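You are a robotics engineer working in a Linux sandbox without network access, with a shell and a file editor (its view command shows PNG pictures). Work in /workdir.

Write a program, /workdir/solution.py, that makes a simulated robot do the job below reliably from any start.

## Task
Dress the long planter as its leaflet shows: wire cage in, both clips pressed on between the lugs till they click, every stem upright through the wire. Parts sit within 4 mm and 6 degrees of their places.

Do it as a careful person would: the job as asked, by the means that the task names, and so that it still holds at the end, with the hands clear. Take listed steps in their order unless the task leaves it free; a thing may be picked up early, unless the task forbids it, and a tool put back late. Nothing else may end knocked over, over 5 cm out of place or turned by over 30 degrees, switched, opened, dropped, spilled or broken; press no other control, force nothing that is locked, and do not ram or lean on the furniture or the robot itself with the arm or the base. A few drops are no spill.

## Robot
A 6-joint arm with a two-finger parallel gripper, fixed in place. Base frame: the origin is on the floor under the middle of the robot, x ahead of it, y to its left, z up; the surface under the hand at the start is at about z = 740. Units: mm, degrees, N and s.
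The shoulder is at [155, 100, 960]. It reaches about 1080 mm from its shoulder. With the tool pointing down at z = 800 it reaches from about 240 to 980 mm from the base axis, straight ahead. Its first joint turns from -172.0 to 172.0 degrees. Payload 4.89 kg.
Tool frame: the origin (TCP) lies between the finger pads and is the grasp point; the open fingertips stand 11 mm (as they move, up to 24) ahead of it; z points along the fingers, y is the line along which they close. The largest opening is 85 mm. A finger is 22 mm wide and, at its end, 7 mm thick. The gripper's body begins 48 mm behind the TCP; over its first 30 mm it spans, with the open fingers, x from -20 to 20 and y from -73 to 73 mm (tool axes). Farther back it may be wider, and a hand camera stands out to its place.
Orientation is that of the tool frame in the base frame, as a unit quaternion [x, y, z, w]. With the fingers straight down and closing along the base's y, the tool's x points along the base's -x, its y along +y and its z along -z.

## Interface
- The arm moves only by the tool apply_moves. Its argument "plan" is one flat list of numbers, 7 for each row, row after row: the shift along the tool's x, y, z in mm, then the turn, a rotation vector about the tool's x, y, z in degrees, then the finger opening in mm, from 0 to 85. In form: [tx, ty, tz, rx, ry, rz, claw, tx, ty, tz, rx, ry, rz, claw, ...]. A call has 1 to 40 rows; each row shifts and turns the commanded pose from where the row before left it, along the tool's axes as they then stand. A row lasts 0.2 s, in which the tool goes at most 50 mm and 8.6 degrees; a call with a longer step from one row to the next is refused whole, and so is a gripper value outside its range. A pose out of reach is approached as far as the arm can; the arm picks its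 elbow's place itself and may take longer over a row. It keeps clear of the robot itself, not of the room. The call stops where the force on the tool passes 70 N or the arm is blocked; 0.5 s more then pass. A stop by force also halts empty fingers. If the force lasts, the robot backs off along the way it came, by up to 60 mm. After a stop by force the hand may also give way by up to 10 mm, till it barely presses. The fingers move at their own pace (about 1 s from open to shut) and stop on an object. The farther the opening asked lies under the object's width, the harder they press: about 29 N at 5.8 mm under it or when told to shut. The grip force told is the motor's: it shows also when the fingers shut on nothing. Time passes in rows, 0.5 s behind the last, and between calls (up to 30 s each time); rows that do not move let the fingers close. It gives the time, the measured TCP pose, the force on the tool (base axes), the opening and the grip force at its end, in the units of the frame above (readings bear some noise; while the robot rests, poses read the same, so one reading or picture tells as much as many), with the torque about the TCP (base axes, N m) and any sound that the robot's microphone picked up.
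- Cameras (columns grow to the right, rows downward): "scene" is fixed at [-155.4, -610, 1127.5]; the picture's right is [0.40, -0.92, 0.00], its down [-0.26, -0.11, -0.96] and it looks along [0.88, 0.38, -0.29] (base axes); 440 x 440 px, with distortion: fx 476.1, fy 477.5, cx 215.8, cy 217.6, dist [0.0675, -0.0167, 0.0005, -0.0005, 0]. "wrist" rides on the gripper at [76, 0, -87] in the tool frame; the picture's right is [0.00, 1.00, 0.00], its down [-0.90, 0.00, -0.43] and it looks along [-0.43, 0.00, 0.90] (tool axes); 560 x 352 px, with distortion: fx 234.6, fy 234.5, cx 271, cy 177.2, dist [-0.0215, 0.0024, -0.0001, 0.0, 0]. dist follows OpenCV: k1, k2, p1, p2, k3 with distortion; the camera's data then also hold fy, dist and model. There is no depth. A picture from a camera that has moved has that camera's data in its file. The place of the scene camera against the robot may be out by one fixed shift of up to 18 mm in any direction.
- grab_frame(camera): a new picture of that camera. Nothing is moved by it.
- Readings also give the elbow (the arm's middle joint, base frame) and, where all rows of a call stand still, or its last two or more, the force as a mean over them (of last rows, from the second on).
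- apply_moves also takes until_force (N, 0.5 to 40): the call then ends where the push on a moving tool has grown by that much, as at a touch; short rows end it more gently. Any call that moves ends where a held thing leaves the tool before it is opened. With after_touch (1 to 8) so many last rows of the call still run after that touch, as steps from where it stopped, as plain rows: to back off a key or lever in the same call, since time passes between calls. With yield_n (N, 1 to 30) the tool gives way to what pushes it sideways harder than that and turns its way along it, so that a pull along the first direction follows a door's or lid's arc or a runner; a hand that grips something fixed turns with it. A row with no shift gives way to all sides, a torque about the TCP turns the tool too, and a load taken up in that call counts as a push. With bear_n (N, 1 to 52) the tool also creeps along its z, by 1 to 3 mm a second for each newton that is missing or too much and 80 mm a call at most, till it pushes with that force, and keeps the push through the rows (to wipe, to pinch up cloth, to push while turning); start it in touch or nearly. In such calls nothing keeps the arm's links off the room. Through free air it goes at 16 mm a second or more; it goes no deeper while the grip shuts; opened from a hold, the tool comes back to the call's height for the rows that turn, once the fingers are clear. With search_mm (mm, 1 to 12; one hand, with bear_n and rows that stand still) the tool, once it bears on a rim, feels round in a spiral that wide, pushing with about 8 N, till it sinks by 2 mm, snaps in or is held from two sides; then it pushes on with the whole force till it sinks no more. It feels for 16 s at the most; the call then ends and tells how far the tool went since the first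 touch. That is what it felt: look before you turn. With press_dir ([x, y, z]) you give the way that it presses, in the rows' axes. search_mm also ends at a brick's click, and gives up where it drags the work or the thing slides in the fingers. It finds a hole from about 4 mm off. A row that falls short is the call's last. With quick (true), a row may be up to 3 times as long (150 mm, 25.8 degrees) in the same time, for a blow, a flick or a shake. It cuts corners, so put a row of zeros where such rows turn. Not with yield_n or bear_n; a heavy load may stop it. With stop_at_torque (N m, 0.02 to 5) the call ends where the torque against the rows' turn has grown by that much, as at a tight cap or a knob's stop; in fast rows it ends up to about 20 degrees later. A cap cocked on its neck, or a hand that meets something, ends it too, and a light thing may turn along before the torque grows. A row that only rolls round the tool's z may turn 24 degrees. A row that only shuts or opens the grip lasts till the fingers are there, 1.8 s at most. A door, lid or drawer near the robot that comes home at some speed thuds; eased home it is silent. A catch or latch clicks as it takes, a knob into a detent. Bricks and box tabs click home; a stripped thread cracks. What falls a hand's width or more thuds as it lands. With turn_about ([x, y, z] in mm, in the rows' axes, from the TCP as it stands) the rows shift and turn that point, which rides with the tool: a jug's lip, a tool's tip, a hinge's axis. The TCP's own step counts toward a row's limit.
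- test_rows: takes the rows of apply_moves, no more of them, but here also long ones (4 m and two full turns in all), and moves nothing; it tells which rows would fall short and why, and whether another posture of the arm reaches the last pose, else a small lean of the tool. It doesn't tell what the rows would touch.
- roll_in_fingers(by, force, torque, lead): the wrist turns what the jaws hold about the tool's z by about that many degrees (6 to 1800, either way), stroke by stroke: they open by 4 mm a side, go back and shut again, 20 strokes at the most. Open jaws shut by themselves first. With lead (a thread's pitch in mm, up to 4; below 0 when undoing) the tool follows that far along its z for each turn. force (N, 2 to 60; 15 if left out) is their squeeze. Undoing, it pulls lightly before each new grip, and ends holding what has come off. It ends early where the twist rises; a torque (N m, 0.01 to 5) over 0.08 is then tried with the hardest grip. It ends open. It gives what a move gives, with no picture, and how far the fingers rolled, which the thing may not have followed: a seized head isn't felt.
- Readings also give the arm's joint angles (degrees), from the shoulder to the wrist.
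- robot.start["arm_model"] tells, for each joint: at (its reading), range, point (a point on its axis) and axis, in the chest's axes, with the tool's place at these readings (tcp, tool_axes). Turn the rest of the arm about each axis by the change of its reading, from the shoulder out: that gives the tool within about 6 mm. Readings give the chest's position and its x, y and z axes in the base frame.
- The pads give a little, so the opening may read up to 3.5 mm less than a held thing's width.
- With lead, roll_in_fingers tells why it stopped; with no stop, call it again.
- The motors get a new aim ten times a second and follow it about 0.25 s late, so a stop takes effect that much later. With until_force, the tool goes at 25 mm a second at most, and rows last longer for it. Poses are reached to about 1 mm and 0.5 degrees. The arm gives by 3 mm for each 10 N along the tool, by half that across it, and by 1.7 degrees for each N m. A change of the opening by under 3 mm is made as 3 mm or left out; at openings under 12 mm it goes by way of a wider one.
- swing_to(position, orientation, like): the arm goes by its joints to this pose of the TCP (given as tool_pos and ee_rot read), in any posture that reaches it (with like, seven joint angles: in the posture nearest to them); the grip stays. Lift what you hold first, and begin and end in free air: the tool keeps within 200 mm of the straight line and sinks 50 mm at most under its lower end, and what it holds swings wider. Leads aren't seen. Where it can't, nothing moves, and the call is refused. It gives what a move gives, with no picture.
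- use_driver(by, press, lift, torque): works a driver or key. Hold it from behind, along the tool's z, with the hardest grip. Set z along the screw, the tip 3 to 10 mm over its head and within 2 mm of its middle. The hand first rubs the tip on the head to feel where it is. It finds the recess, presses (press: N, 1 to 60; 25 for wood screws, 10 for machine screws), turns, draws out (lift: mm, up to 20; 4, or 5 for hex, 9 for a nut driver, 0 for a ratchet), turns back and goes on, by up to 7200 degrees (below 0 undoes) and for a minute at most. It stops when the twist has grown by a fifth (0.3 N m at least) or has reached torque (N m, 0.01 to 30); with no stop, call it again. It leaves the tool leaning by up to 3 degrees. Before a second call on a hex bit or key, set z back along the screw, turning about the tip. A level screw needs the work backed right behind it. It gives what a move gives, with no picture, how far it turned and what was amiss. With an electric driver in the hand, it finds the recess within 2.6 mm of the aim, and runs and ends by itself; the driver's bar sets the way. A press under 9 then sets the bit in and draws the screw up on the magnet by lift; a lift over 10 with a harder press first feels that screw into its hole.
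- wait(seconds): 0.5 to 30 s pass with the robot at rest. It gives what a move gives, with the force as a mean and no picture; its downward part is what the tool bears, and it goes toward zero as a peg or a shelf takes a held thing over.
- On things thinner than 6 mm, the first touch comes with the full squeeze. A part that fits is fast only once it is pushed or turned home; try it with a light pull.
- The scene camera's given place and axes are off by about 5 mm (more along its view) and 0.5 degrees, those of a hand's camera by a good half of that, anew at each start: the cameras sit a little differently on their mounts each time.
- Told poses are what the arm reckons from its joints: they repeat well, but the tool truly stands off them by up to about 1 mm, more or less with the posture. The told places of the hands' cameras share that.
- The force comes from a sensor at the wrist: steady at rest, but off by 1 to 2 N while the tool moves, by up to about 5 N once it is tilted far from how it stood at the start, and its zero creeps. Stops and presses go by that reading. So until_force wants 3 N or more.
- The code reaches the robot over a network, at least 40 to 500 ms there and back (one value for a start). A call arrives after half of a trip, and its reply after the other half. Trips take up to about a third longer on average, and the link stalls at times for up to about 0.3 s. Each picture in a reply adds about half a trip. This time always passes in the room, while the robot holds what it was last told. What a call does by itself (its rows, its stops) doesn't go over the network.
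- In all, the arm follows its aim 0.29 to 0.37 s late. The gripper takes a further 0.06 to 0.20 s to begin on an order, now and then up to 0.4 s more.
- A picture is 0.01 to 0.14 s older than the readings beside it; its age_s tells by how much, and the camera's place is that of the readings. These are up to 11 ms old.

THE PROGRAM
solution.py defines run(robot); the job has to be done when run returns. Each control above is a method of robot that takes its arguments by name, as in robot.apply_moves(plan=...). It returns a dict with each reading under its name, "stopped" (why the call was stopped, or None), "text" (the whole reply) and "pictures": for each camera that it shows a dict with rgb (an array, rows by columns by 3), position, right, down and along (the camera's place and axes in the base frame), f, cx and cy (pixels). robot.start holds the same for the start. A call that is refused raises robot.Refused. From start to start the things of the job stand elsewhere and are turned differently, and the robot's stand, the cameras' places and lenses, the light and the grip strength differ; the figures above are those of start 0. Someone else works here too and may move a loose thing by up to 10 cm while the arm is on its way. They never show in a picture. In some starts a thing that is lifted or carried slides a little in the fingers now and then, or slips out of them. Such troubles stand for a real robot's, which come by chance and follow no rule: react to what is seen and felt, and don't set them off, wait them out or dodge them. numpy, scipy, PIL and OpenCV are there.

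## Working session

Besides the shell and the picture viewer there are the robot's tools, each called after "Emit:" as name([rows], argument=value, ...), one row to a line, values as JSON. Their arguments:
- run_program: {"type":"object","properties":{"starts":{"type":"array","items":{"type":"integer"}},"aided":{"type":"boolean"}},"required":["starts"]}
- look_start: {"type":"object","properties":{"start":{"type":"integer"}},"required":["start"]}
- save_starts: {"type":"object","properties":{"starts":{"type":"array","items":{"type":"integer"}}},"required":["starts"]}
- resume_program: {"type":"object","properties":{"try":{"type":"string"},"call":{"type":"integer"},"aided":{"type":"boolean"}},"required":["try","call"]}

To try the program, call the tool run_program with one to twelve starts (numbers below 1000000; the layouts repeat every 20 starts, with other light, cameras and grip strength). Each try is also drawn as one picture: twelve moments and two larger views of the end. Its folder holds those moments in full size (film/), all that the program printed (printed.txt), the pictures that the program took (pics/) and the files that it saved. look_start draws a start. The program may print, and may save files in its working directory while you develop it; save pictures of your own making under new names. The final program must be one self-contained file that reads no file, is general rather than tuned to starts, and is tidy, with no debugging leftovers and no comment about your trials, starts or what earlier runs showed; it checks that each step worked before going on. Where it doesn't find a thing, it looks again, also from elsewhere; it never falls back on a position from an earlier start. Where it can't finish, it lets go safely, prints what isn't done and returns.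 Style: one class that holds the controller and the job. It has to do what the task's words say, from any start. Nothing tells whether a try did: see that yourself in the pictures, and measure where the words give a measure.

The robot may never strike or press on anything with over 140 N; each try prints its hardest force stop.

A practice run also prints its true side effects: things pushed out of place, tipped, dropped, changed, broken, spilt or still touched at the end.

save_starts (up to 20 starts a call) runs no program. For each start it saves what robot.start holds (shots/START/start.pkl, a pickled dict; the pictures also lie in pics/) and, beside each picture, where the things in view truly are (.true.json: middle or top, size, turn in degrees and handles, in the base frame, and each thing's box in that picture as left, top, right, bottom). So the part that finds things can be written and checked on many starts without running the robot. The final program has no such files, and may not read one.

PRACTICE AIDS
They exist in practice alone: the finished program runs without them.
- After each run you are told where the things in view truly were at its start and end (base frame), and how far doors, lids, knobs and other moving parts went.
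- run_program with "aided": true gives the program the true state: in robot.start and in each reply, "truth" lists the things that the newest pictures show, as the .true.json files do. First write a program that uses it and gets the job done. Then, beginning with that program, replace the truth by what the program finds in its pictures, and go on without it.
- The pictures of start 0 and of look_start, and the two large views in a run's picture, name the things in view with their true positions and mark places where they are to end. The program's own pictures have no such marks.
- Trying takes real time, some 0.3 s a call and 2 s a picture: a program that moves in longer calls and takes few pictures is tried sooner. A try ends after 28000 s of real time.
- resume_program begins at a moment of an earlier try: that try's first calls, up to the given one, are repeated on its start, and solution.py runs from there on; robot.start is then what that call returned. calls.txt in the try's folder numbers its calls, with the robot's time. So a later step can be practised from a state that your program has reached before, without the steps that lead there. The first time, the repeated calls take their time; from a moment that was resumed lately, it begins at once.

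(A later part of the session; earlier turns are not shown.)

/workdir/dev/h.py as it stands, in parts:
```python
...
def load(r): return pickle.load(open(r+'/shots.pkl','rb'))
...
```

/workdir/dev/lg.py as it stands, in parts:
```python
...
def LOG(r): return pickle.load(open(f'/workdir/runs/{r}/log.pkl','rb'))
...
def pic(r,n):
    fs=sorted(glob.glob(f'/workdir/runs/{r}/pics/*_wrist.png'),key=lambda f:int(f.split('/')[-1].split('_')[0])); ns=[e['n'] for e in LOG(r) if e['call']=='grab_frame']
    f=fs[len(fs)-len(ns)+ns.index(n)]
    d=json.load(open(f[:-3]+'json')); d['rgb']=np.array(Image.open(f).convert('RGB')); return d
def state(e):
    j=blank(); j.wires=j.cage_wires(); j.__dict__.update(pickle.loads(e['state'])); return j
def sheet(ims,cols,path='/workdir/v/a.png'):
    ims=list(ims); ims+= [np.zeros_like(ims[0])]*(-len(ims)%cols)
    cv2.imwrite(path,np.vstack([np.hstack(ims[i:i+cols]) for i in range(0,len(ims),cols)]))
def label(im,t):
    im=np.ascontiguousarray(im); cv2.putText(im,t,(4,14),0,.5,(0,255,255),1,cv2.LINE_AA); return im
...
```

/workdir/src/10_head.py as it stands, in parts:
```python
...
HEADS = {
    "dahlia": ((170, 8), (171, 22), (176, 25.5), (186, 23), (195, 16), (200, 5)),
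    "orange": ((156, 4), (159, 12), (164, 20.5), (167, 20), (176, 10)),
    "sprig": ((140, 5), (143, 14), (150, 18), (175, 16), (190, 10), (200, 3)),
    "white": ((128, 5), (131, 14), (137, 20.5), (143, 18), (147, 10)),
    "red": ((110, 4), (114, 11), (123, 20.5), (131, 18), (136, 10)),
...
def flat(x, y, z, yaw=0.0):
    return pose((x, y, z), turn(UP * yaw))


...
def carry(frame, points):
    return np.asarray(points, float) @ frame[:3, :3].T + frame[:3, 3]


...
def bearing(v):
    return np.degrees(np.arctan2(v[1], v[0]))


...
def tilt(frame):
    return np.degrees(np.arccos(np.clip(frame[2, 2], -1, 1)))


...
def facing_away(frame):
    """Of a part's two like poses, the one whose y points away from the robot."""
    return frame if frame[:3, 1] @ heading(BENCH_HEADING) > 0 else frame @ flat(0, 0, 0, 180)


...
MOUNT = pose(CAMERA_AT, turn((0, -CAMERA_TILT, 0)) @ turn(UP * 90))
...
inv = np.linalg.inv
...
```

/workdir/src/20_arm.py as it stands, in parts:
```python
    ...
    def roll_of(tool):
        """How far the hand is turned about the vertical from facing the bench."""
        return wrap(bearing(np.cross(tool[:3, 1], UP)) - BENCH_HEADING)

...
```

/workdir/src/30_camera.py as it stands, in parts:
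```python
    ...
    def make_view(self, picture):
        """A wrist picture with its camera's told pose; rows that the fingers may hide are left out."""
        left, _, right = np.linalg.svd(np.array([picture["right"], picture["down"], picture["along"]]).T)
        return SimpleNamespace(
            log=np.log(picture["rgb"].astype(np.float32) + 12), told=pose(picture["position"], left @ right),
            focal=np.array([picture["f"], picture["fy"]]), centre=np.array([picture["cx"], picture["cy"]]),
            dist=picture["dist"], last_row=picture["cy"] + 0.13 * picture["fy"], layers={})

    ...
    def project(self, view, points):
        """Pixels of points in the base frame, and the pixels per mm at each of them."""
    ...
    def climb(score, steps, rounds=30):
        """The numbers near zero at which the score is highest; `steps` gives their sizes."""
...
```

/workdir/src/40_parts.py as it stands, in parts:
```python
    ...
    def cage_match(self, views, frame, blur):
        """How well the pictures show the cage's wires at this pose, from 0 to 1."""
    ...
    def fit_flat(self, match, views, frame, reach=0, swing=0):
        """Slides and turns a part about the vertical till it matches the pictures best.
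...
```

```bash
cd /workdir; cat src/60_plan.py src/70_fit.py src/80_plant.py src/90_run.py
```

```text
    # ------------------------------------------------------------------ choosing grasps

    def grasp(self, slant, height, across, depth, width, opening):
        """A way to hold a stem; `hold` is the stem's pose in the tool frame, its x towards the camera."""
        axes = turn((0, slant, 0)) @ turn((180, 0, 0))
        hold = pose((across, 0, self.fingertip(width) - depth), axes) @ pose(-UP * height)
        return SimpleNamespace(hold=hold, height=height, width=width, opening=opening, by_head=width > 10)

    def ways(self, stages, grasp, side):
        """Tool poses from a grip out into the open: with the stem passing through its stages, and without it."""
        carrying = [standing(stage[:3, 3], stage[:3, 2], side) @ inv(grasp.hold) for stage in stages]
        leaving = [shifted(carrying[0] @ pose(-UP * back), UP * rise) for back, rise in RETREAT]
        return ([self.pulled_in(tool, stage[:3, 3], stage[:3, 2]) for tool, stage in zip(carrying, stages)],
                [self.pulled_in(tool, stages[0][:3, 3], stages[0][:3, 2]) for tool in leaving])

    def approach(self, stages, grasp, opening, blocks):
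        """The ways to and from a stem that leave the hand most room."""
        shut, parted = self.hand_points(grasp.width), self.hand_points(opening)

        def worth(room, tool):
            return min(room, 10) + 0.1 * min(room, 20) - abs(self.roll_of(tool)) / 150

        def roughly(side):
            tool = standing(stages[0][:3, 3], stages[0][:3, 2], side) @ inv(grasp.hold)
            swept = np.vstack([parted, parted - UP * BACK_OFF])
            return worth(self.clearance(tool, swept, blocks), tool) if self.in_reach(tool) else -99.0

        def fully(side):
            carrying, leaving = self.ways(stages, grasp, side)
            if any(tool is None for tool in carrying + leaving):
                return SimpleNamespace(worth=-99.0, room=-99.0, side=side)
            room = min([self.clearance(tool, shut, blocks) for tool in carrying]
                       + [self.clearance(tool, parted, blocks) for tool in leaving])
            return SimpleNamespace(worth=worth(room, carrying[0]), room=room, side=side, carrying=carrying, leaving=leaving)

        sides = sorted(range(0, 360, 10), key=roughly)[-3:]
        sides = [max(range(side - 6, side + 7, 2), key=roughly) for side in sides]
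        return max(map(fully, set(sides)), key=lambda way: way.worth)

    @staticmethod
    def drawn_out(stem):
        return [stem.pose @ pose(UP * rise) for rise in (0, 45, 90)]

    def in_cell(self, cell, towards, foot, lean, rise=0.0):
        """A stem's pose in a cell, `rise` over the floor, its foot shifted and its shaft leaning one way."""
        axis = UP * np.cos(np.radians(lean)) + heading(towards) * np.sin(np.radians(lean))
        return self.cage @ standing(np.array([*cell, rise]) + heading(towards) * foot, axis, towards)

    def at_rest(self, cell):
        """The far row rests away from the robot and the others towards it, which leaves most room between them."""
        return self.in_cell(cell, 90 if cell[1] > 0 else -90, REST_FOOT, REST_LEAN)

    def let_in(self, cell):
        """A stem's stages from its rest up. It leans outward on its way, so that its head passes the taller ones."""
        outward = bearing((0, cell[1]) if cell[1] else cell)
        steep = 8.0 if cell[1] < 0 else 2.0
        stages = [self.at_rest(cell)]
        for rise, lean in ((14, 2.0), (26, steep), (50, steep), (73, steep), (90, steep)):
            foot = -max(CAGE_DECKS[1] - rise, 0) * np.tan(np.radians(lean))
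            stages.append(self.in_cell(cell, outward, foot, lean, rise))
        return stages

    def choose(self, kind, cell):
        """The stem and the grasp that leave most room at the stand and in the planter."""
        grasps = [self.grasp(*numbers) for numbers in GRASPS[kind]]
        in_planter = [self.approach(self.let_in(cell), grasp, grasp.width + LET_GO, self.obstacles()).room for grasp in grasps]
        options = []
        for stem in self.waiting:
            if stem.kind == kind:
                at_stand = [self.approach(self.drawn_out(stem), grasp, grasp.opening, self.obstacles(stem)).room for grasp in grasps]
                # Stems that can be taken by the shaft are kept for the tight places that follow.
                spare = max([room for room, grasp in zip(at_stand, grasps) if not grasp.by_head], default=0)
                for rank, (grasp, rooms) in enumerate(zip(grasps, zip(at_stand, in_planter))):
                    worth = min(*rooms, 7) + 0.02 * np.minimum(rooms, 20).sum() - 0.3 * rank
                    options.append((worth - grasp.by_head * np.clip(spare, -10, 20) / 40, stem, grasp, rooms))
        return max(options, key=lambda option: option[0])[1:]

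    def cells_in_turn(self, cells):
        """Starts at the end of the planter that is nearer to the easel, while there is most room."""
        side = np.sign(heading(BENCH_HEADING) @ self.planter[:3, 0]) or 1.0
        return [(side * x + 0.0, y) for x, y in cells]

    # ------------------------------------------------------------------ the cage and the clips

    def sightings(self, name):
        """Likely places of a part on the bench, from one overview after another."""
        part = OUTLINES[name]
        for overview in self.overviews():
            for score, frame in self.search_outline(overview, part.layer, part.half, BENCH_Z + part.top, part.contrast, 4):
                if score > part.rough:
                    yield facing_away(frame)

    def find(self, name, match, *expected):
        """Looks for a part where it is expected, then all over the bench, and makes sure of it from close by."""
        for frame in itertools.chain(expected, self.sightings(name)):
            view = self.look(carry(frame, UP * OUTLINES[name].top), BENCH_HEADING, 0)
            frame, score = self.fit_flat(match, [view], frame, 8, 3)
            if score > OUTLINES[name].sure:
                return frame
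        raise RuntimeError(f"the {name} is not to be found")

    def learn_camera(self):
        """Calibrates the camera on the cage. The cage's place serves later as a free spot on the bench."""
        for cage in self.sightings("cage"):
            views = [self.look(carry(cage, UP * CAGE_DECKS[1]), BENCH_HEADING + roll, slant, 250)
                     for roll, slant in ((0, 0), (0, -20), (-90, 10), (0, 40), (90, 10))]
            cage = self.calibrate(views, cage)
            if min(self.cage_match([view], cage, 0.7) for view in views) > OUTLINES["cage"].sure:
                self.cage = self.spare = cage
                return
            self.mount_error = np.eye(4)
        raise RuntimeError("the cage is not to be found")

    def pick_up(self, name, match, frame, tool, width):
        """Takes a part with the tool at this pose, after a last look at it. Gives its pose in the hand."""
        self.opening = width + 18
        self.travel(shifted(tool, UP * 80))
        score = match([self.snap()], frame, 1.2)
        print("hover", name, round(score, 2))
        if self.feel([tool], 20, 6):
            raise RuntimeError(f"something is in the way of the {name}")
        hold = inv(self.tool) @ frame
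        self.grip(0)
        print("gap", self.gap)
        if abs(self.gap - width) > 4:
            raise RuntimeError(f"the fingers missed the {name}")
        self.load = carry(hold, [corner for corner, _ in rectangle(OUTLINES[name].half, 0)])
        return hold

    def let_go(self):
        self.grip(self.gap + 15)
        self.move(shifted(self.tool, UP * 80))

    def set_cage(self):
        self.planter = self.find("planter", self.planter_match)
        cage = self.find("cage", self.cage_match, self.cage)
        hold = self.pick_up("cage", self.cage_match, cage, cage @ pointing_down(UP * CAGE_GRIP, 90), CAGE_WIDTH)
        self.travel(self.planter @ pose(UP * (PLANTER_RIM + 12)) @ inv(hold))
        self.snap()
        self.feel([self.planter @ pose(UP * (PLANTER_FLOOR + 5)) @ inv(hold)], 4, 4)
        self.feel([self.planter @ pose(UP * (PLANTER_FLOOR - 3)) @ inv(hold)], 1, 4)
        print("cage z", (inv(self.planter) @ self.tool @ hold)[2, 3].round(1))
        self.let_go()
        view = self.snap()
        self.cage, score = self.fit_flat(self.cage_match, [view], self.planter @ pose(UP * PLANTER_FLOOR), 4, 1.5)
        self.planter, other = self.fit_flat(self.planter_match, [view], self.planter)
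        print("cage", np.round((inv(self.planter) @ self.cage)[:3, 3], 1), round(score, 2), round(other, 2))

    def set_clip(self, side):
        clip = self.find("clip", self.clip_match)
        tool = clip @ pointing_down(UP * CLIP_GRIP, 90, 20) @ pose(-UP * (self.fingertip(CLIP_WIDTH) - 3))
        hold = self.pick_up("clip", self.clip_match, clip, tool, CLIP_WIDTH)
        place = flat(side * CLIP_X, 0, CLIP_SEAT, -90 * side)
        self.travel(shifted(self.planter @ place, UP * 30) @ inv(hold))
        self.planter, score = self.fit_flat(self.planter_match, [self.snap()], self.planter)
        seat = self.planter @ place
        self.move(shifted(seat, UP * 16) @ inv(hold))
        self.feel([shifted(seat, -UP * 3) @ inv(hold)], 1, 4)
        before = inv(seat) @ self.tool @ hold
        print("clip", round(score, 2), before[:3, 3], self.press(30), (inv(seat) @ self.tool @ hold)[:3, 3])
        self.move(shifted(self.tool, UP * 7), pace=3)
        self.let_go()
        self.snap()

    # ------------------------------------------------------------------ planting

    def survey_stems(self):
        """Finds the stems that wait at either end of the planter, and the stands under them."""
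        self.waiting, self.stands = [], []
        for end in (1, -1):
            middle = carry(BENCH, (np.mean(BENCH_X) + 15, np.mean(BENCH_Y) + 220 * end, 860))
            views = [self.look(middle, BENCH_HEADING + end * roll, slant, 290) for roll, slant in ((10, 40), (50, 45), (90, 50))]
            found = []
            for stem in sorted(self.stems_in(views, middle), key=lambda stem: -stem.score):
                if all(np.linalg.norm(carry(stem.pose, UP * 80) - carry(other.pose, UP * 80)) > 25 for other in found):
                    found.append(stem)
            self.waiting += found
            centre, size, yaw = cv2.minAreaRect(np.float32([stem.pose[:2, 3] for stem in found]))
            self.stands.append((*centre, BENCH_Z + STAND_TOP, np.radians(yaw), *(np.array(size) / 2 + STAND_MARGIN), 0))
        print("stems", [stem.kind[0] for stem in self.waiting])

    def take_stem(self, stem, grasp, stages):
        """Takes a standing stem and draws it out."""
        way = self.approach(stages, grasp, grasp.opening, self.obstacles(stem))
        self.opening = grasp.opening
        self.travel(way.leaving[-1])
        if self.feel(way.leaving[-2:1:-1], 20, 6):
            raise RuntimeError("something is in the way of the stem")
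        self.snap()
        if self.feel(way.leaving[1::-1], 4, 6):
            raise RuntimeError("something is in the way of the stem")
        hold = inv(self.tool) @ standing(stem.pose[:3, 3], stem.pose[:3, 2], way.side)
        self.grip(0)
        print(stem.kind, round(180 - tilt(hold)), "room %.0f gap %.1f" % (way.room, self.gap), end=" ")
        self.held = grasp.hold = hold
        self.load = carry(hold, [(0, 0, 0)])
        self.move(*way.carrying[1:], pace=15)

    def set_stem(self, stem, grasp, cell):
        way = self.approach(self.let_in(cell), grasp, grasp.width + LET_GO, self.obstacles(stem))
        self.travel(way.carrying[-1])
        self.snap()
        met = self.feel(way.carrying[-2:0:-1] + [shifted(way.carrying[0], UP * 4)], 3, 4)
        touch = self.feel([shifted(way.carrying[0], -UP * 4)], 0.5, 3)
        print("room %.0f" % way.room, met, touch, (inv(self.at_rest(cell)) @ self.tool @ grasp.hold)[:3, 3], end=" ")
        self.move(shifted(way.carrying[0], UP * ((self.tool - way.carrying[0])[2, 3] + 0.5)), pace=2)
        self.grip(grasp.width + LET_GO)
        self.move(*way.leaving[1:], pace=15)

    def plant(self, kind, cell):
        stem, grasp, _ = self.choose(kind, cell)
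        there, _ = self.measure_stem(stem, STAND_TOP)
        self.take_stem(stem, grasp, self.drawn_out(stem))
        self.waiting = [other for other in self.waiting if other is not stem]
        tool = pointing_down((0, 0, 0), BENCH_HEADING + 90 * (np.sign(self.roll_of(self.tool)) or 1))
        self.travel(shifted(tool, carry(self.spare, UP * 50) - carry(tool, grasp.hold[:3, 3])))
        self.snap()
        self.set_stem(stem, grasp, cell)
        stem.pose = self.at_rest(cell)
        self.planted[cell] = stem
        there, views = self.measure_stem(stem, 15)
        self.cage, score = self.fit_flat(self.cage_match, views, self.cage)
        print(there, "%.2f" % score, (inv(self.cage) @ stem.pose)[:2, 3] - cell, "%.1f" % tilt(stem.pose))

    def run(self):
        self.learn_camera()
        self.set_cage()
        self.survey_stems()
        for side in (1, -1):
            self.set_clip(side)
        for kind, cells in LEAFLET:
            for cell in self.cells_in_turn(cells):
                self.plant(kind, cell)
        self.snap()


def run(robot):
    PlanterDresser(robot).run()
```

```bash
cd /workdir; cat dev/lg.py dev/hist.py dev/wrap.py dev/why.py dev/h.py; cat runs/015_start3/printed.txt | head -60
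```

```text
exec(open('/workdir/dev/h.py').read())
import json
from PIL import Image
@functools.cache
def LOG(r): return pickle.load(open(f'/workdir/runs/{r}/log.pkl','rb'))
def toolof(e): return pose(e['tool_pos'],Rotation.from_quat(e['ee_rot']).as_matrix())
def pic(r,n):
    fs=sorted(glob.glob(f'/workdir/runs/{r}/pics/*_wrist.png'),key=lambda f:int(f.split('/')[-1].split('_')[0])); ns=[e['n'] for e in LOG(r) if e['call']=='grab_frame']
    f=fs[len(fs)-len(ns)+ns.index(n)]
    d=json.load(open(f[:-3]+'json')); d['rgb']=np.array(Image.open(f).convert('RGB')); return d
def state(e):
    j=blank(); j.wires=j.cage_wires(); j.__dict__.update(pickle.loads(e['state'])); return j
def sheet(ims,cols,path='/workdir/v/a.png'):
    ims=list(ims); ims+= [np.zeros_like(ims[0])]*(-len(ims)%cols)
    cv2.imwrite(path,np.vstack([np.hstack(ims[i:i+cols]) for i in range(0,len(ims),cols)]))
def label(im,t):
    im=np.ascontiguousarray(im); cv2.putText(im,t,(4,14),0,.5,(0,255,255),1,cv2.LINE_AA); return im
def show(items,sc=1,cols=3,crop=None):
    o=[]
    for r,n in items:
        im=pic(r,n)['rgb'][...,::-1]
        if crop: im=im[crop[1]:crop[3],crop[0]:crop[2]]
        o.append(label(cv2.resize(im,None,fx=sc,fy=sc,interpolation=cv2.INTER_CUBIC),f'{r} {n}'))
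    sheet(o,cols)
def dump(r,a=0,b=9999,what=None):
    for e in LOG(r):
        if a<=e['n']<=b:
            o='%3d %-38s'%(e['n'],e['where'].replace('attempt<','').replace('move<','')[:38])
            if e['tool_pos']:
                T=toolof(e); o+=' uvz %6.1f %6.1f %6.1f r%4.0f s%3.0f F%s g%.1f %s %s'%(*carry(inv(BENCH),T[:3,3]),PlanterDresser.roll_of(T),180-tilt(T),np.round(e['force']).astype(int),e['finger_gap'],(e['stopped'] or '')[:60],''.join(e['heard']))
            if what and e['truth']:
                o+=' '+' '.join('%s y%d t%d'%(np.round(carry(inv(BENCH),t['centre'])).astype(int),t['yaw'],t['tilt']) for t in e['truth'] if what in t['name'])
            print(o)
if __name__=='__main__' and len(sys.argv)>1 and sys.argv[0].endswith('lg.py'):
    a=sys.argv
    if a[1]=='d': dump(a[2],int(a[3]),int(a[4]),a[5] if len(a)>5 else None)
    if a[1]=='s': show([(x.split(':')[0],int(n)) for x in a[2].split() for n in x.split(':')[1].split(',')],float(a[3]),int(a[4]),eval(a[5]) if len(a)>5 else None)
exec(open('/workdir/dev/lg.py').read())
def changes(r,thr=1.9,names=None):
    """prints every change of a thing not in the hand"""
    last={}; tool=None
    for e in LOG(r):
        if e['tool_pos']: tool=toolof(e); tm=e['time_s']
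        if not e['truth']: continue
        o=''
        for i,t in enumerate(e['truth']):
            c=np.array(t['centre']); k=(i,t['name'])
            if k in last:
                d=c-last[k][0]
                if (np.linalg.norm(d)>thr or abs(t['tilt']-last[k][1])>1.5):
                    near=np.linalg.norm(c-tool[:3,3])<125 and e['opts'].get('x',0)==0 and pickle.loads(e['state'])['opening']==0
                    if not near and (names is None or any(n in t['name'] for n in names)): o+=' %s%d%s t%d>%d'%(t['name'].split()[1][0],i,np.round(d@BENCH[:3,:3]).astype(int),last[k][1],t['tilt'])
                    last[k]=(c,t['tilt'])
            else: last[k]=(c,t['tilt'])
        if o: print(e['n'],'%.0fs'%tm,e['where'].replace('attempt<','')[:30],o[:200])
def final(r):
    e=[e for e in LOG(r) if e['truth'] and len(e['truth'])>14][-1]; p=tr(e,'planter')[0]; P=facing_away(flat(*p['centre'][:2],740,p['yaw']))
    cells=[(k,c) for k,cs in LEAFLET for c in cs]; o=[]
    for t in e['truth']:
        for k in HEADS:
            if k in t['name']:
                q=carry(inv(P),t['centre']); c=min([c for kk,c in cells if kk==k],key=lambda c:np.linalg.norm(q[:2]-c)); d=q[:2]-c
                foot=np.linalg.norm(d)-HEADS[k][-1][0]/2*np.sin(np.radians(t['tilt']))
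                o.append('%s(%.0f,%.0f)t%d f%.0f'%(k[0],*d,t['tilt'],foot))
    c=tr(e,'cage')[0]; print(r,'cage',carry(inv(P),c['centre']),' '.join(o))
if __name__=='__main__' and sys.argv[0].endswith('hist.py'):
    for r in sys.argv[2:]:
        if 'c' in sys.argv[1]: print('==',r); changes(r)
        if 'f' in sys.argv[1]: final(r)


import pickle, sys, traceback
class Spy:
    def __init__(s, robot):
        s.r = robot; s.start = robot.start; s.Refused = robot.Refused; s.log = []; s.job = None
    def __getattr__(s, name):
        def call(**k):
            d = getattr(s.r, name)(**k)
            f = sys._getframe(1); names = []
            while f and f.f_code.co_name != 'run': names.append(f.f_code.co_name); f = f.f_back
            e = {x: d.get(x) for x in ('stopped', 'time_s', 'tool_pos', 'ee_rot', 'force', 'wrist_torque', 'finger_gap', 'truth')}
            e.update(n=len(s.log) + 1, call=name, where='<'.join(names), heard=[x for x in d['text'].split('\n') if 'heard' in x], opts={a: b for a, b in k.items() if a != 'plan'})
            j = s.job
            if j: e['state'] = pickle.dumps(dict(mount_error=j.mount_error, planter=j.planter, cage=j.cage, waiting=j.waiting, planted=j.planted, load=j.load, tool=j.tool, gap=j.gap, opening=j.opening, held=getattr(j, 'held', None)))
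            s.log.append(e)
            return d
        return call
def run(robot):
    np.set_printoptions(suppress=True, precision=1, linewidth=200)
    spy = Spy(robot); job = PlanterDresser(spy); spy.job = job
    try: job.run()
    except Exception: print(traceback.format_exc()[-700:])
    finally: pickle.dump(spy.log, open('log.pkl', 'wb'))
exec(open('/workdir/dev/lg.py').read())
def why(j,tool,gap,top=4,without=None):
    B=j.obstacles(without); P=j.hand_points(round(gap)); out=[]
    W=np.vstack([carry(tool,P)]+[q+60*AROUND for q in j.wrist(tool)[0]]); L=carry(inv(tool),W)
    for i,(x,y,z,yaw,a,b,r) in enumerate(B):
        n=W-(x,y,z); al=np.abs(n[:,0]*np.cos(yaw)+n[:,1]*np.sin(yaw))-a; ac=np.abs(n[:,1]*np.cos(yaw)-n[:,0]*np.sin(yaw))-b
        d=outside(outside(al,ac)-r,n[:,2]); k=d.argmin(); out.append((d[k],np.round(carry(inv(j.planter),(x,y,z))),(a,b,r),np.round(L[k])))
    for o in sorted(out,key=lambda o:o[0])[:top]: print('   %.1f block %s %s hand %s'%(o[0],o[1],np.round(o[2],1),o[3]))
if __name__=='__main__' and sys.argv[0].endswith('why.py'):
    r=sys.argv[1]
    for n in map(int,sys.argv[2].split(',')):
        e=LOG(r)[n-1]; j=state(e); j.stands=getattr(j,'stands',[]); print(n,e['where']); why(j,toolof(e),e['finger_gap'],5)
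import sys,glob,pickle,time,os
sys.path.insert(0,'/workdir/dev')
src=''.join(open(f).read() for f in sorted(glob.glob('/workdir/src/*.py')))
exec(compile(src,'sol','exec'),globals())
np.set_printoptions(suppress=True,precision=2,linewidth=200)
def load(r): return pickle.load(open(r+'/shots.pkl','rb'))
def blank():
    j=PlanterDresser.__new__(PlanterDresser); j.mount_error=np.eye(4); return j
def tr(p,n): return [t for t in p['truth'] if n in t['name']]
def err(F,t): return np.r_[F[:2,3]-t['centre'][:2],wrap(bearing(F[:3,0])-t['yaw'],180)]
SS=(1,2,3,4,5,6,8,9,11,13,15,19)
def draw(j,view,rgb,pts,sc=3,col=(0,0,255)):
    im=cv2.resize(np.ascontiguousarray(rgb[...,::-1]),None,fx=sc,fy=sc,interpolation=cv2.INTER_CUBIC) if rgb.shape[1]==560 else rgb
    for q in j.project(view,pts)[0].reshape(-1,2): cv2.circle(im,tuple(np.int32(((q+.5)*sc-.5)*16)),12,col,-1,cv2.LINE_AA,4)
    return im
hover cage 0.4
gap 47.5
cage z 5.6
cage [ 0.4 -0.6  6. ] 0.32 0.4
stems ['s', 'r', 'd', 'w', 'w', 'o', 'r', 's', 'o', 'r', 'r', 'w', 'w']
hover clip 0.68
gap 28.1
clip 0.41 [-0.1  0.6  1. ] True [-0.3  0.6 -0.7]
hover clip 0.71
gap 28.1
clip 0.28 [ 0.1 -0.1 12.3] False [-0.3 -1.8  0.4]
dahlia 0 room 36 gap 48.1 room 154 False True [ 0.5 -0.3 -0.7] True 0.22 [2.1 0.8] 4.3
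orange 0 room 20 gap 37.3 room 13 False True [ 0.4 -0.1 -0.7] True 0.23 [ 0.1 -0.9] 2.7
orange 1 room 16 gap 38.9 room 10 False True [ 0.5 -0.1 -0.5] True 0.20 [-0.8 -1.4] 2.3
sprig 0 room 37 gap 20.3 room 15 True True [-4.5 -0.  70.3] False 0.22 [ 0.6 -1.4] 2.7
sprig 0 room 20 gap 19.6 room 15 False True [-0.   0.  -0.8] True 0.23 [4.9 0.3] 6.5
white 0 room 29 gap 34.4 room 11 False True [-0.1 -0.3 -1. ] True 0.18 [1.2 0.1] 3.7
white 45 room 20 gap 5.2 room 6 False True [ 0.4 -0.4 -0.8] True 0.15 [ 0.1 -0. ] 2.4
white 45 room 20 gap 5.2 room 10 False True [-0.1 -0.7 -0.8] True 0.14 [-1.8  0.9] 2.8
white 45 room 14 gap 5.2 room 4 False True [-0.1  0.1 -1. ] False 0.15 [ 0.1 -1.7] 2.7
red 55 room 20 gap 5.2 room 4 False True [-0.1  0.2 -1.1] True 0.19 [0.5 2.5] 1.8
red 55 room 84 gap 5.2 room 5 False True [-0.2  0.4 -0.3] False 0.16 [-0.2  1. ] 2.7
red 55 room 31 gap 5.2 room 6 False True [-0.1 -0.1 -0.7] False 0.15 [-0.1 -0.6] 2.7
red 55 room 53 gap 5.2 room 5 False True [-0.3  0.3 -0.8] False 0.14 [-0.4 -1.3] 2.7
```

View /workdir/start0/pics/000_scene.png

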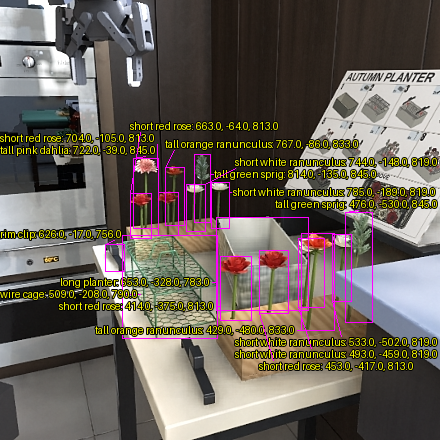

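```bash
cd /workdir; ls runs/015_start3 runs/015_start3/film; python3 dev/hist.py f 015_start3 015_start7 015_start0; python3 - <<'E'
import pickle,json
L=pickle.load(open('runs/015_start3/log.pkl','rb'))
print(len(L)); e=L[-1]; print(e.keys() if isinstance(e,dict) else e)
E
```

```text
runs/015_start3:
calls.txt
film
film.png
log.pkl
pics
printed.txt
solution.py

runs/015_start3/film:
00_0s.png
01_47s.png
02_72s.png
03_120s.png
04_175s.png
05_249s.png
06_315s.png
07_444s.png
08_620s.png
09_809s.png
10_898s.png
11_1036s.png
015_start3 cage [ 1.06 -1.7  56.  ] d(-1,-8)t7 f-4 o(-4,1)t4 f-2 o(7,2)t6 f-2 s(-57,-104)t117 f30 s(-3,-5)t6 f-4 w(1,4)t5 f-2 w(1,3)t7 f-5 w(2,4)t5 f-2 w(1,4)t4 f-1 r(5,2)t4 f1 r(1,-6)t2 f4 r(1,3)t3 f-0 r(1,-6)t3 f2
015_start7 cage [-0.71 -0.71 56.  ] d(-2,-9)t8 f-4 o(5,4)t8 f-6 o(-7,1)t6 f-2 s(-1,-35)t64 f-55 s(8,-22)t7 f11 w(-163,-6)t2 f161 w(175,61)t3 f181 w(3,2)t8 f-7 w(1,4)t3 f0 r(-123,-45)t2 f128 r(120,23)t3 f118 r(-123,-102)t3 f157 r(115,-35)t3 f116
015_start0 cage [12.52 -0.52 91.  ] d(-208,-212)t3 f292 o(-177,-149)t3 f227 o(225,15)t3 f221 s(-147,-83)t3 f164 s(166,82)t3 f180 w(-162,-12)t3 f159 w(170,48)t3 f173 w(-148,-68)t3 f159 w(182,-9)t3 f178 r(-91,-126)t3 f152 r(150,12)t3 f147 r(-77,-182)t3 f194 r(162,-44)t3 f164
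378
dict_keys(['stopped', 'time_s', 'tool_pos', 'ee_rot', 'force', 'wrist_torque', 'finger_gap', 'truth', 'n', 'call', 'where', 'heard', 'opts', 'state'])
```

```bash
cd /workdir; cat > dev/ts.py <<'E'
exec(open('/workdir/dev/hist.py').read())
def series(r,a=0):
    L=LOG(r); last={}
    e=[e for e in L if e['truth'] and len(e['truth'])>14][-1]; p=tr(e,'planter')[0]; P=facing_away(flat(*p['centre'][:2],740,p['yaw']))
    for e in L:
        if not e['truth'] or e['n']<a: continue
        o=''
        for i,t in enumerate(e['truth']):
            q=carry(inv(P),t['centre'])
            if 'cage' in t['name'] or (abs(q[0])<125 and abs(q[1])<55 and q[2]<112 and any(k in t['name'] for k in HEADS)):
                k=(i,t['name']); v=(tuple(t['centre']),t['tilt'])
                if last.get(k)!=v: o+=' %s%d(%.0f,%.0f,%.0f)t%s'%(t['name'].split()[1][0],i,*q,t['tilt'])
                last[k]=v
        if o: print(e['n'],e['where'].replace('attempt<','')[:22],o)
series(sys.argv[1],int(sys.argv[2]))
E
python3 dev/ts.py 015_start3 95; python3 - <<'E'
import pickle
L=pickle.load(open('/workdir/runs/015_start3/log.pkl','rb'))
print(L[-1]['truth'][:4])
E
```

```text
95 move<travel<measure_st  c1(0,-0,56)t0 p2(-1,-6,105)t4
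113 feel<set_stem<plant  c1(-1,-1,56)t0 p2(-1,-8,105)t5 o3(44,-7,98)t3
114 feel<set_stem<plant  o3(44,-7,93)t3
136 feel<set_stem<plant  o4(-43,-6,98)t3
137 feel<set_stem<plant  c1(-0,-1,56)t1 p2(-1,-9,105)t5 o3(45,-7,93)t3 o4(-45,-7,93)t3
138 move<set_stem<plant  c1(-0,-1,56)t0 o4(-44,-6,93)t2
139 grip<set_stem<plant  c1(-1,-1,56)t0 p2(-1,-8,105)t5 o3(45,-6,93)t3 o4(-44,-6,93)t3
163 move<set_stem<plant  o3(39,-4,93)t4
182 feel<set_stem<plant  g6(-93,-8,109)t6
183 feel<set_stem<plant  g6(-94,-7,105)t6
205 feel<set_stem<plant  w10(23,43,83)t3
206 feel<set_stem<plant  w10(23,43,79)t3
207 move<set_stem<plant  w10(23,43,79)t4
208 grip<set_stem<plant  w10(22,43,79)t4
228 feel<set_stem<plant  w7(23,-44,83)t3
229 feel<set_stem<plant  c1(-0,-1,56)t0 p2(-1,-9,105)t6 o3(40,-6,93)t4 g6(-93,-8,105)t7 w7(22,-45,79)t3 w10(23,43,79)t3
230 move<set_stem<plant  o3(40,-5,93)t4 g6(-94,-7,105)t7 w7(22,-44,79)t3
251 feel<set_stem<plant  w9(-22,41,83)t3
252 feel<set_stem<plant  w9(-22,41,79)t3
253 move<set_stem<plant  w9(-23,41,79)t4
254 grip<set_stem<plant  w9(-22,43,79)t5
274 feel<set_stem<plant  p2(-1,-10,105)t6 o3(40,-6,93)t4 o4(-44,-7,93)t3 g6(-93,-8,105)t7 w7(22,-45,79)t3 w8(-22,-46,83)t3 w9(-22,42,79)t4 w10(23,42,79)t3
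275 feel<set_stem<plant  w8(-22,-46,79)t2 w10(23,43,79)t3
276 move<set_stem<plant  c1(0,-2,57)t1 p2(-1,-10,105)t7 o3(39,-6,93)t4 o4(-45,-8,93)t4 g6(-93,-9,105)t7 w7(23,-46,79)t4 w9(-22,41,79)t4 w10(23,41,79)t3
277 grip<set_stem<plant  c1(-0,-1,56)t0 p2(-3,-8,105)t6 o3(39,1,93)t4 o4(-39,2,93)t5 g6(-93,-5,105)t6 w7(21,-37,79)t4 w8(-23,-35,78)t7 w9(-22,42,79)t5 w10(23,43,79)t4
298 feel<set_stem<plant  r11(68,42,78)t3
299 feel<set_stem<plant  c1(1,-1,56)t0 p2(-2,-7,105)t6 o3(40,2,93)t4 w7(23,-35,79)t5 w8(-22,-35,78)t7 w9(-22,43,79)t5 r11(68,42,73)t3
301 grip<set_stem<plant  o4(-38,2,93)t6 w7(23,-35,78)t5 r11(69,43,73)t3
321 feel<set_stem<plant  r13(-67,42,76)t2
322 feel<set_stem<plant  r13(-69,42,73)t3
323 move<set_stem<plant  o4(-38,3,93)t6 r13(-68,43,73)t3
324 grip<set_stem<plant  r13(-67,43,73)t3
344 feel<set_stem<plant  p2(-1,-8,105)t6 o3(42,1,93)t3 o4(-38,2,93)t6 w7(23,-35,79)t5 w8(-21,-36,78)t7 w9(-21,43,79)t5 w10(24,43,79)t4 r11(69,42,73)t3 r13(-66,42,73)t3 r14(69,-45,78)t3
345 feel<set_stem<plant  c1(1,-2,56)t0 r11(70,41,73)t3 r14(68,-45,73)t3
346 move<set_stem<plant  r14(68,-45,73)t2
347 grip<set_stem<plant  r14(68,-45,73)t3
368 feel<set_stem<plant  o3(41,1,93)t4 r12(-67,-44,78)t3
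369 feel<set_stem<plant  r12(-66,-45,73)t3
370 move<set_stem<plant  p2(-1,-8,105)t7 r12(-66,-45,73)t2
371 grip<set_stem<plant  r11(73,41,73)t4
[{'name': 'long planter', 'centre': [642.0, -336.0, 783.0], 'size': [270.0, 130.0, 87.0], 'yaw': -122.0, 'tilt': 0, 'foot_top_z': [740.0, 827.0]}, {'name': 'wire cage', 'centre': [640.0, -336.0, 796.0], 'size': [246.0, 101.0, 100.0], 'yaw': -122.0, 'tilt': 0, 'foot_top_z': [746.0, 846.0]}, {'name': 'tall pink dahlia', 'centre': [636.0, -331.0, 845.0], 'size': [49.0, 47.0, 199.0], 'yaw': -128.0, 'tilt': 7, 'foot_top_z': [743.0, 947.0]}, {'name': 'tall orange ranunculus', 'centre': [621.0, -371.0, 833.0], 'size': [37.0, 39.0, 175.0], 'yaw': 165.0, 'tilt': 4, 'foot_top_z': [744.0, 922.0]}]
```

```bash
cd /workdir; python3 - <<'E'
exec(open('/workdir/dev/lg.py').read())
print([(e['n'],e['where'][5:9]) for e in LOG('015_start3') if e['call']=='grab_frame' and 'measure' not in e['where'] and e['n']>60])
E
python3 dev/lg.py d 015_start3 268 280; python3 dev/lg.py s "015_start3:224,226,270,272,294,296" 1 3
```

```text
[(62, 'look'), (64, 'pick'), (68, 'set_'), (75, 'set_'), (82, 'take'), (87, 'plan'), (89, 'set_'), (105, 'take'), (110, 'plan'), (112, 'set_'), (128, 'take'), (133, 'plan'), (135, 'set_'), (151, 'take'), (156, 'plan'), (158, 'set_'), (174, 'take'), (179, 'plan'), (181, 'set_'), (197, 'take'), (202, 'plan'), (204, 'set_'), (220, 'take'), (225, 'plan'), (227, 'set_'), (243, 'take'), (248, 'plan'), (250, 'set_'), (266, 'take'), (271, 'plan'), (273, 'set_'), (290, 'take'), (295, 'plan'), (297, 'set_'), (313, 'take'), (318, 'plan'), (320, 'set_'), (336, 'take'), (341, 'plan'), (343, 'set_'), (360, 'take'), (365, 'plan'), (367, 'set_'), (378, '')]
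268 grip<take_stem<plant                   uvz  712.1   22.6  860.0 r -19 s 42 F[ 0 -2  2] g5.2  
269 take_stem<plant                        uvz  715.9   19.6  951.0 r -19 s 42 F[-1 -3  1] g5.2  
270 travel<plant                           uvz  509.9  147.6  882.5 r -90 s  0 F[0 0 1] g5.2  
271 snap<plant                            
272 travel<set_stem<plant                  uvz  614.6  231.5  947.1 r -19 s 52 F[ 0 -4  2] g5.2  
273 snap<set_stem<plant                   
274 feel<set_stem<plant                    uvz  624.0  232.6  862.9 r -19 s 47 F[ 1 -3  2] g5.2  
275 feel<set_stem<plant                    uvz  624.2  233.1  858.7 r -19 s 47 F[ 0 -3  3] g5.2 stopped in row 15: the force on the tool changed by as much  
276 set_stem<plant                         uvz  624.4  232.4  858.9 r -19 s 47 F[ 1 -3  3] g5.2  
277 grip<set_stem<plant                    uvz  624.4  232.4  859.0 r -19 s 47 F[ 0 -3  2] g14.0  
278 set_stem<plant                         uvz  595.4  241.8  977.1 r -19 s 47 F[ 0 -3  2] g14.0  
279 travel<measure_stem<plant              uvz  694.1  317.2  989.9 r-120 s 32 F[ 1 -2  0] g14.0  
280 snap<measure_stem<plant               Traceback (most recent call last):
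  File "/workdir/dev/lg.py", line 37, in <module>
    if a[1]=='s': show([(x.split(':')[0],int(n)) for x in a[2].split() for n in x.split(':')[1].split(',')],float(a[3]),int(a[4]),eval(a[5]) if len(a)>5 else None)
                  ~~~~^^^^^^^^^^^^^^^^^^^^^^^^^^^^^^^^^^^^^^^^^^^^^^^^^^^^^^^^^^^^^^^^^^^^^^^^^^^^^^^^^^^^^^^^^^^^^^^^^^^^^^^^^^^^^^^^^^^^^^^^^^^^^^^^^^^^^^^^^^^^^
  File "/workdir/dev/lg.py", line 21, in show
    im=pic(r,n)['rgb'][...,::-1]
       ~~~^^^^^
  File "/workdir/dev/lg.py", line 9, in pic
    f=fs[len(fs)-len(ns)+ns.index(n)]
                         ~~~~~~~~^^^
ValueError: 224 is not in list
```

```bash
cd /workdir; python3 dev/lg.py s "015_start3:87,89,156,158,271,273,341,343,266" 1 3
```

```text
(no output)
```

View /workdir/v/a.png

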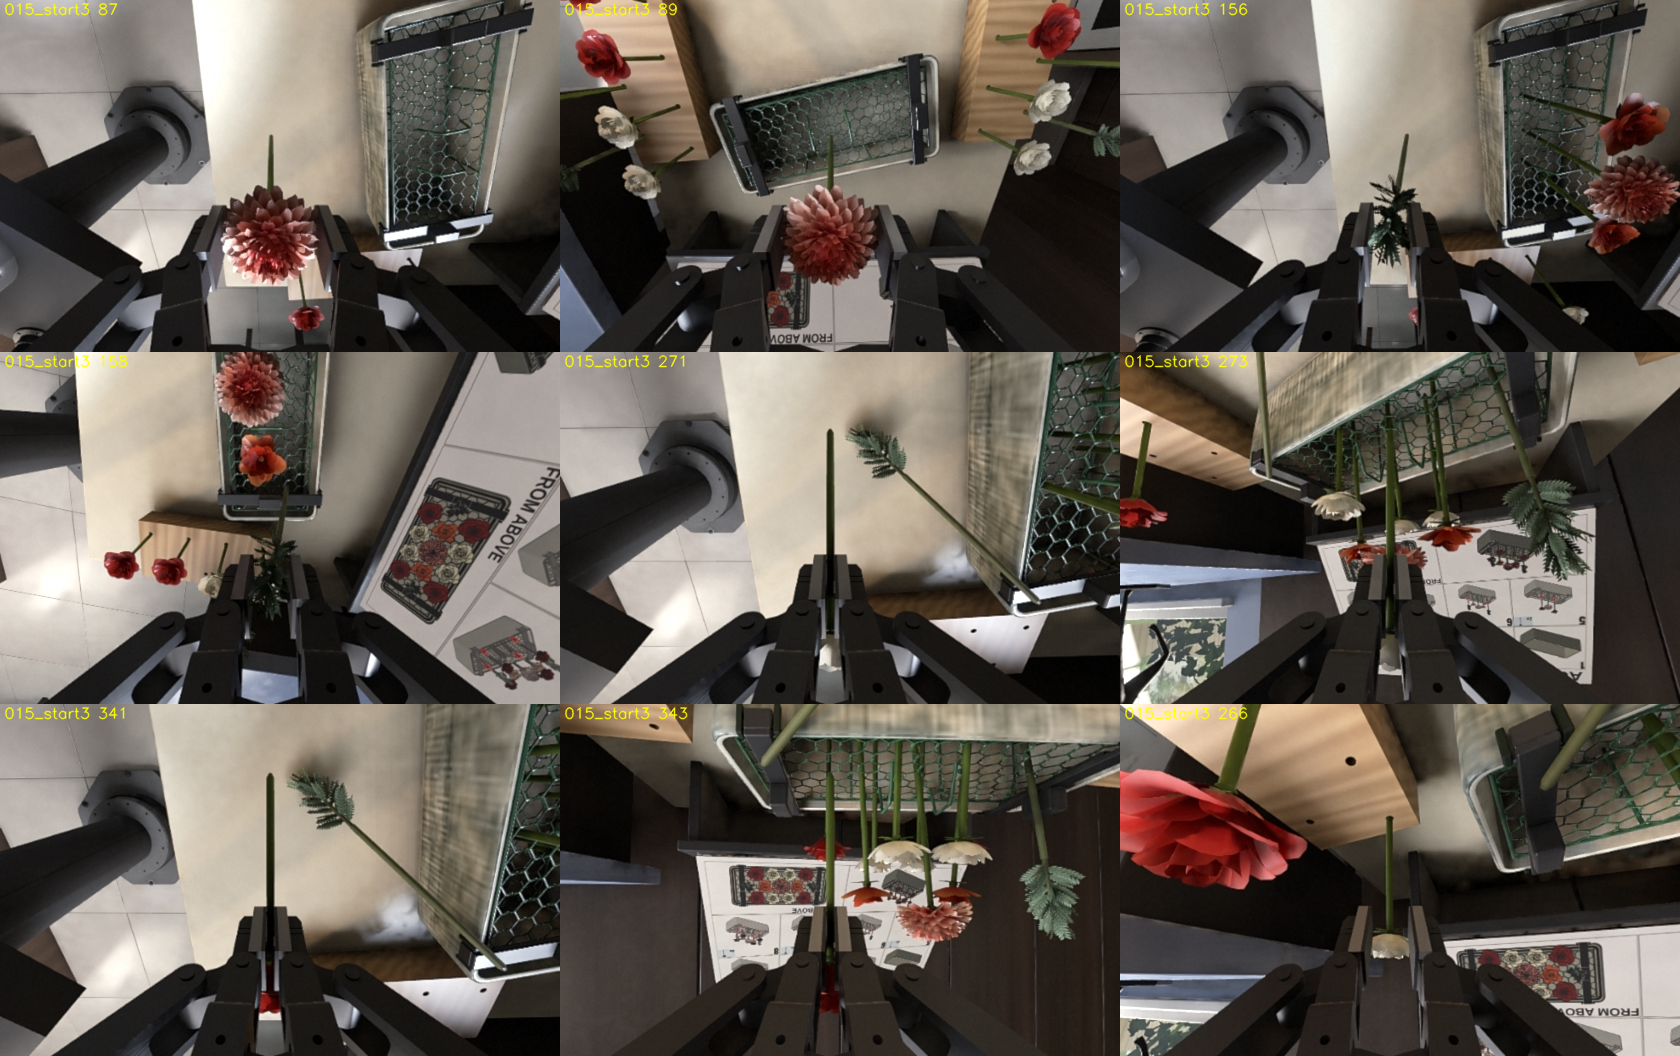

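```bash
cd /workdir; cat > dev/t15.py <<'E'
exec(open('/workdir/dev/lg.py').read())
o=[]
for r in ('015_start3','015_start7'):
    L=LOG(r)
    for e in L:
        if e['call']=='grab_frame' and e['where'] in('snap<plant',):
            j=state(e); p=pic(r,e['n']); v=j.make_view(p); T=v.told@inv(MOUNT); S=T@j.held
            q=j.project(v,carry(S,[(0,0,0),(0,0,2.5),(0,0,10),(0,0,20)]))[0]
            x,y=np.int32(np.round(q[0])); im=p['rgb'][y-14:y+26,x-14:x+14,::-1]; sc=6
            im=cv2.resize(im,None,fx=sc,fy=sc,interpolation=cv2.INTER_CUBIC)
            for a in q: cv2.circle(im,tuple(np.int32(((a-(x-14,y-14)+.5)*sc-.5)*16)),24,(0,0,255),-1,cv2.LINE_AA,4)
            o.append(label(im,'%d s%d'%(e['n'],180-tilt(j.held))))
sheet(o,10)
E
python3 dev/t15.py
```

```text
(no output)
```

View /workdir/v/a.png

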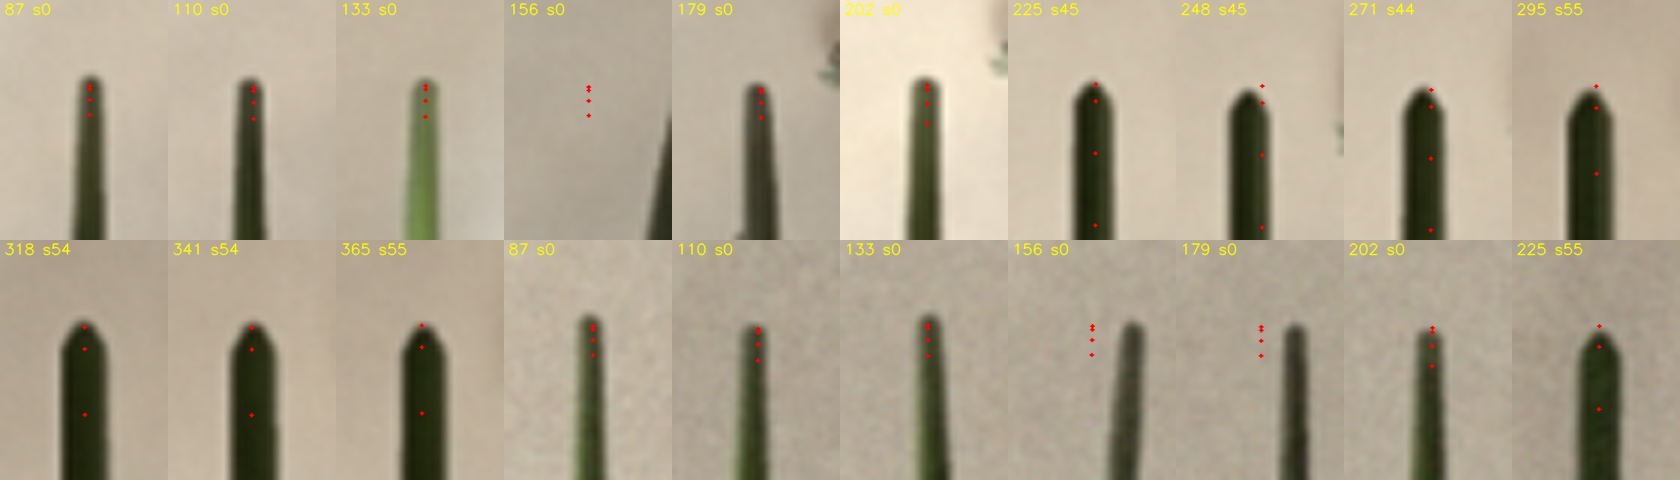

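```bash
cd /workdir; python3 dev/lg.py d 015_start3 89 95 dahlia | cut -c1-30,43-; python3 dev/lg.py d 015_start7 89 96 dahlia | cut -c1-30,43-; cat > dev/t16.py <<'E'
exec(open('/workdir/dev/lg.py').read())
for r in ('015_start3','015_start7'):
    L=LOG(r)
    for e in L:
        if e['call']=='grab_frame' and e['where'] in('snap<set_stem<plant',):
            j=state(e); p=pic(r,e['n']); v=j.make_view(p); T=v.told@inv(MOUNT)
            f,s=j.fit_flat(j.cage_match,[v],j.cage)
            st=j.climb(lambda s:100*j.cage_match([v],f@flat(*s),0.7),(1,1,1,.5)); g=f@flat(*st)
            print(e['n'],'r%4.0f s%3.0f'%(j.roll_of(T),180-tilt(T)),'est',(inv(j.planter)@j.cage)[:2,3],'d',(inv(j.cage)@f)[:2,3],'%.2f %.2f'%(bearing((inv(j.cage)@f)[:3,0]),s),'free z',(inv(j.cage)@g)[:3,3],'%.2f'%j.cage_match([v],g,.7))
E
python3 dev/t16.py
```

```text
 89 snap<set_stem<plant        [693 214 936] y-128 t2
 90 feel<set_stem<plant        uvz  682.4  212.3  936.9 r   1 s  3 F[ 0 -1  0] g48.1   [687 214 850] y-128 t3
 91 feel<set_stem<plant        uvz  682.4  212.3  932.3 r   1 s  3 F[0 0 0] g48.1 stopped in row 13: the force on the tool changed by as much   [687 214 845] y-128 t3
 92 set_stem<plant             uvz  682.4  212.4  932.3 r   0 s  3 F[0 0 0] g48.1   [687 214 845] y-128 t3
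 93 grip<set_stem<plant        uvz  682.4  212.4  932.3 r   0 s  3 F[0 0 0] g57.2   [685 216 845] y-128 t4
 94 set_stem<plant             uvz  680.0  212.3 1063.4 r   1 s  3 F[0 0 0] g57.2   [685 216 845] y-128 t4
 95 travel<measure_stem<plant  uvz  618.9  173.6  986.5 r  30 s 32 F[-1 -1  2] g57.2   [685 216 845] y-128 t4
 89 snap<set_stem<plant        [681 238 936] y-140 t2
 90 feel<set_stem<plant        uvz  667.5  241.0  937.4 r  -0 s  2 F[ 0 -1  0] g48.4   [673 240 850] y-139 t3
 91 feel<set_stem<plant        uvz  669.3  241.0  932.8 r  -0 s  2 F[ 0 -1  0] g48.4 stopped in row 12: the force on the tool changed by as much   [675 241 845] y-139 t3
 92 set_stem<plant             uvz  669.3  241.0  932.8 r  -1 s  3 F[ 0 -1  0] g48.4   [676 240 845] y-140 t3
 93 grip<set_stem<plant        uvz  669.3  241.1  932.8 r  -1 s  3 F[ 0 -1  0] g57.1   [672 241 845] y-140 t6
 94 set_stem<plant             uvz  666.1  240.8 1063.5 r  -1 s  3 F[-1  0 -1] g57.1   [672 241 845] y-140 t6
 95 travel<measure_stem<plant  uvz  597.8  220.5  986.2 r  15 s 32 F[ 0 -1  1] g57.1   [672 241 845] y-140 t6
 96 snap<measure_stem<plant    [672 241 845] y-140 t6
89 r   1 s  2 est [ 1.66 -0.83] d [-1.25 -0.78] 0.35 0.20 free z [-1.24 -0.66 -0.34] 0.20
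112 r -71 s  1 est [ 0.42 -2.  ] d [-0.15 -0.08] -0.04 0.18 free z [-0.13 -0.07 -0.42] 0.18
135 r  99 s  2 est [ 0.03 -2.81] d [0.25 0.61] -0.11 0.17 free z [ 0.16  0.63 -0.65] 0.17
158 r -77 s  2 est [ 0.44 -2.65] d [ 0.36 -0.29] 0.71 0.15 free z [ 0.43 -0.27 -0.95] 0.15
181 r -77 s  2 est [-0.11 -2.7 ] d [ 0.42 -0.04] -0.41 0.07 free z [ 0.71 -0.01 -0.82] 0.07
204 r   1 s  2 est [ 0.55 -2.21] d [-0.12 -0.16] -0.24 0.20 free z [-0.15 -0.15 -0.64] 0.20
227 r  55 s 51 est [ 0.12 -2.53] d [ 0.96 -0.51] -0.11 0.26 free z [ 0.28  0.39 -0.85] 0.27
250 r-109 s 46 est [ 0.62 -3.24] d [-0.49  0.76] 0.38 0.13 free z [-0.49  0.76 -0.01] 0.13
273 r -19 s 52 est [ 0.72 -3.26] d [-0.29 -0.14] 0.26 0.22 free z [-0.12  0.75 -0.85] 0.23
297 r 109 s 55 est [ 0.52 -2.74] d [ 1.12 -0.23] 0.32 0.18 free z [ 0.66 -0.36 -0.32] 0.18
320 r -99 s 56 est [ 1.12 -2.84] d [-0.44 -0.43] -0.43 0.06 free z [ 0.12 -0.85 -0.6 ] 0.06
343 r  14 s 63 est [ 1.49 -2.4 ] d [ 0.33 -1.38] -0.22 0.24 free z [-0.08 -0.27 -0.69] 0.25
367 r  13 s 63 est [ 1.81 -2.59] d [-0.02 -1.19] 0.26 0.19 free z [ 0.33  0.22 -0.83] 0.21
89 r  -1 s  2 est [ 0.13 -0.04] d [0.33 0.07] 0.36 0.17 free z [ 0.32  0.07 -0.01] 0.17
112 r  81 s  2 est [ 0.05 -1.17] d [0.26 0.2 ] -0.16 0.18 free z [ 0.24  0.21 -0.3 ] 0.18
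135 r -83 s  2 est [ 0.31 -1.48] d [-0.12  0.49] -0.02 0.14 free z [-0.07  0.51 -0.5 ] 0.15
158 r  89 s  2 est [-0.09 -1.33] d [ 0.34 -0.02] 0.05 0.09 free z [ 0.35  0.01 -0.86] 0.09
181 r  89 s  2 est [ 0.44 -1.21] d [-0.12  0.23] 0.10 0.12 free z [-0.54  0.23 -1.04] 0.12
204 r  -1 s  2 est [-0.18 -1.  ] d [ 0.25 -0.26] -0.03 0.11 free z [ 0.24 -0.28 -0.14] 0.11
227 r -39 s 61 est [ 0.25 -1.45] d [-0.39 -0.24] 0.47 0.15 free z [-0.31  0.61 -0.51] 0.15
```

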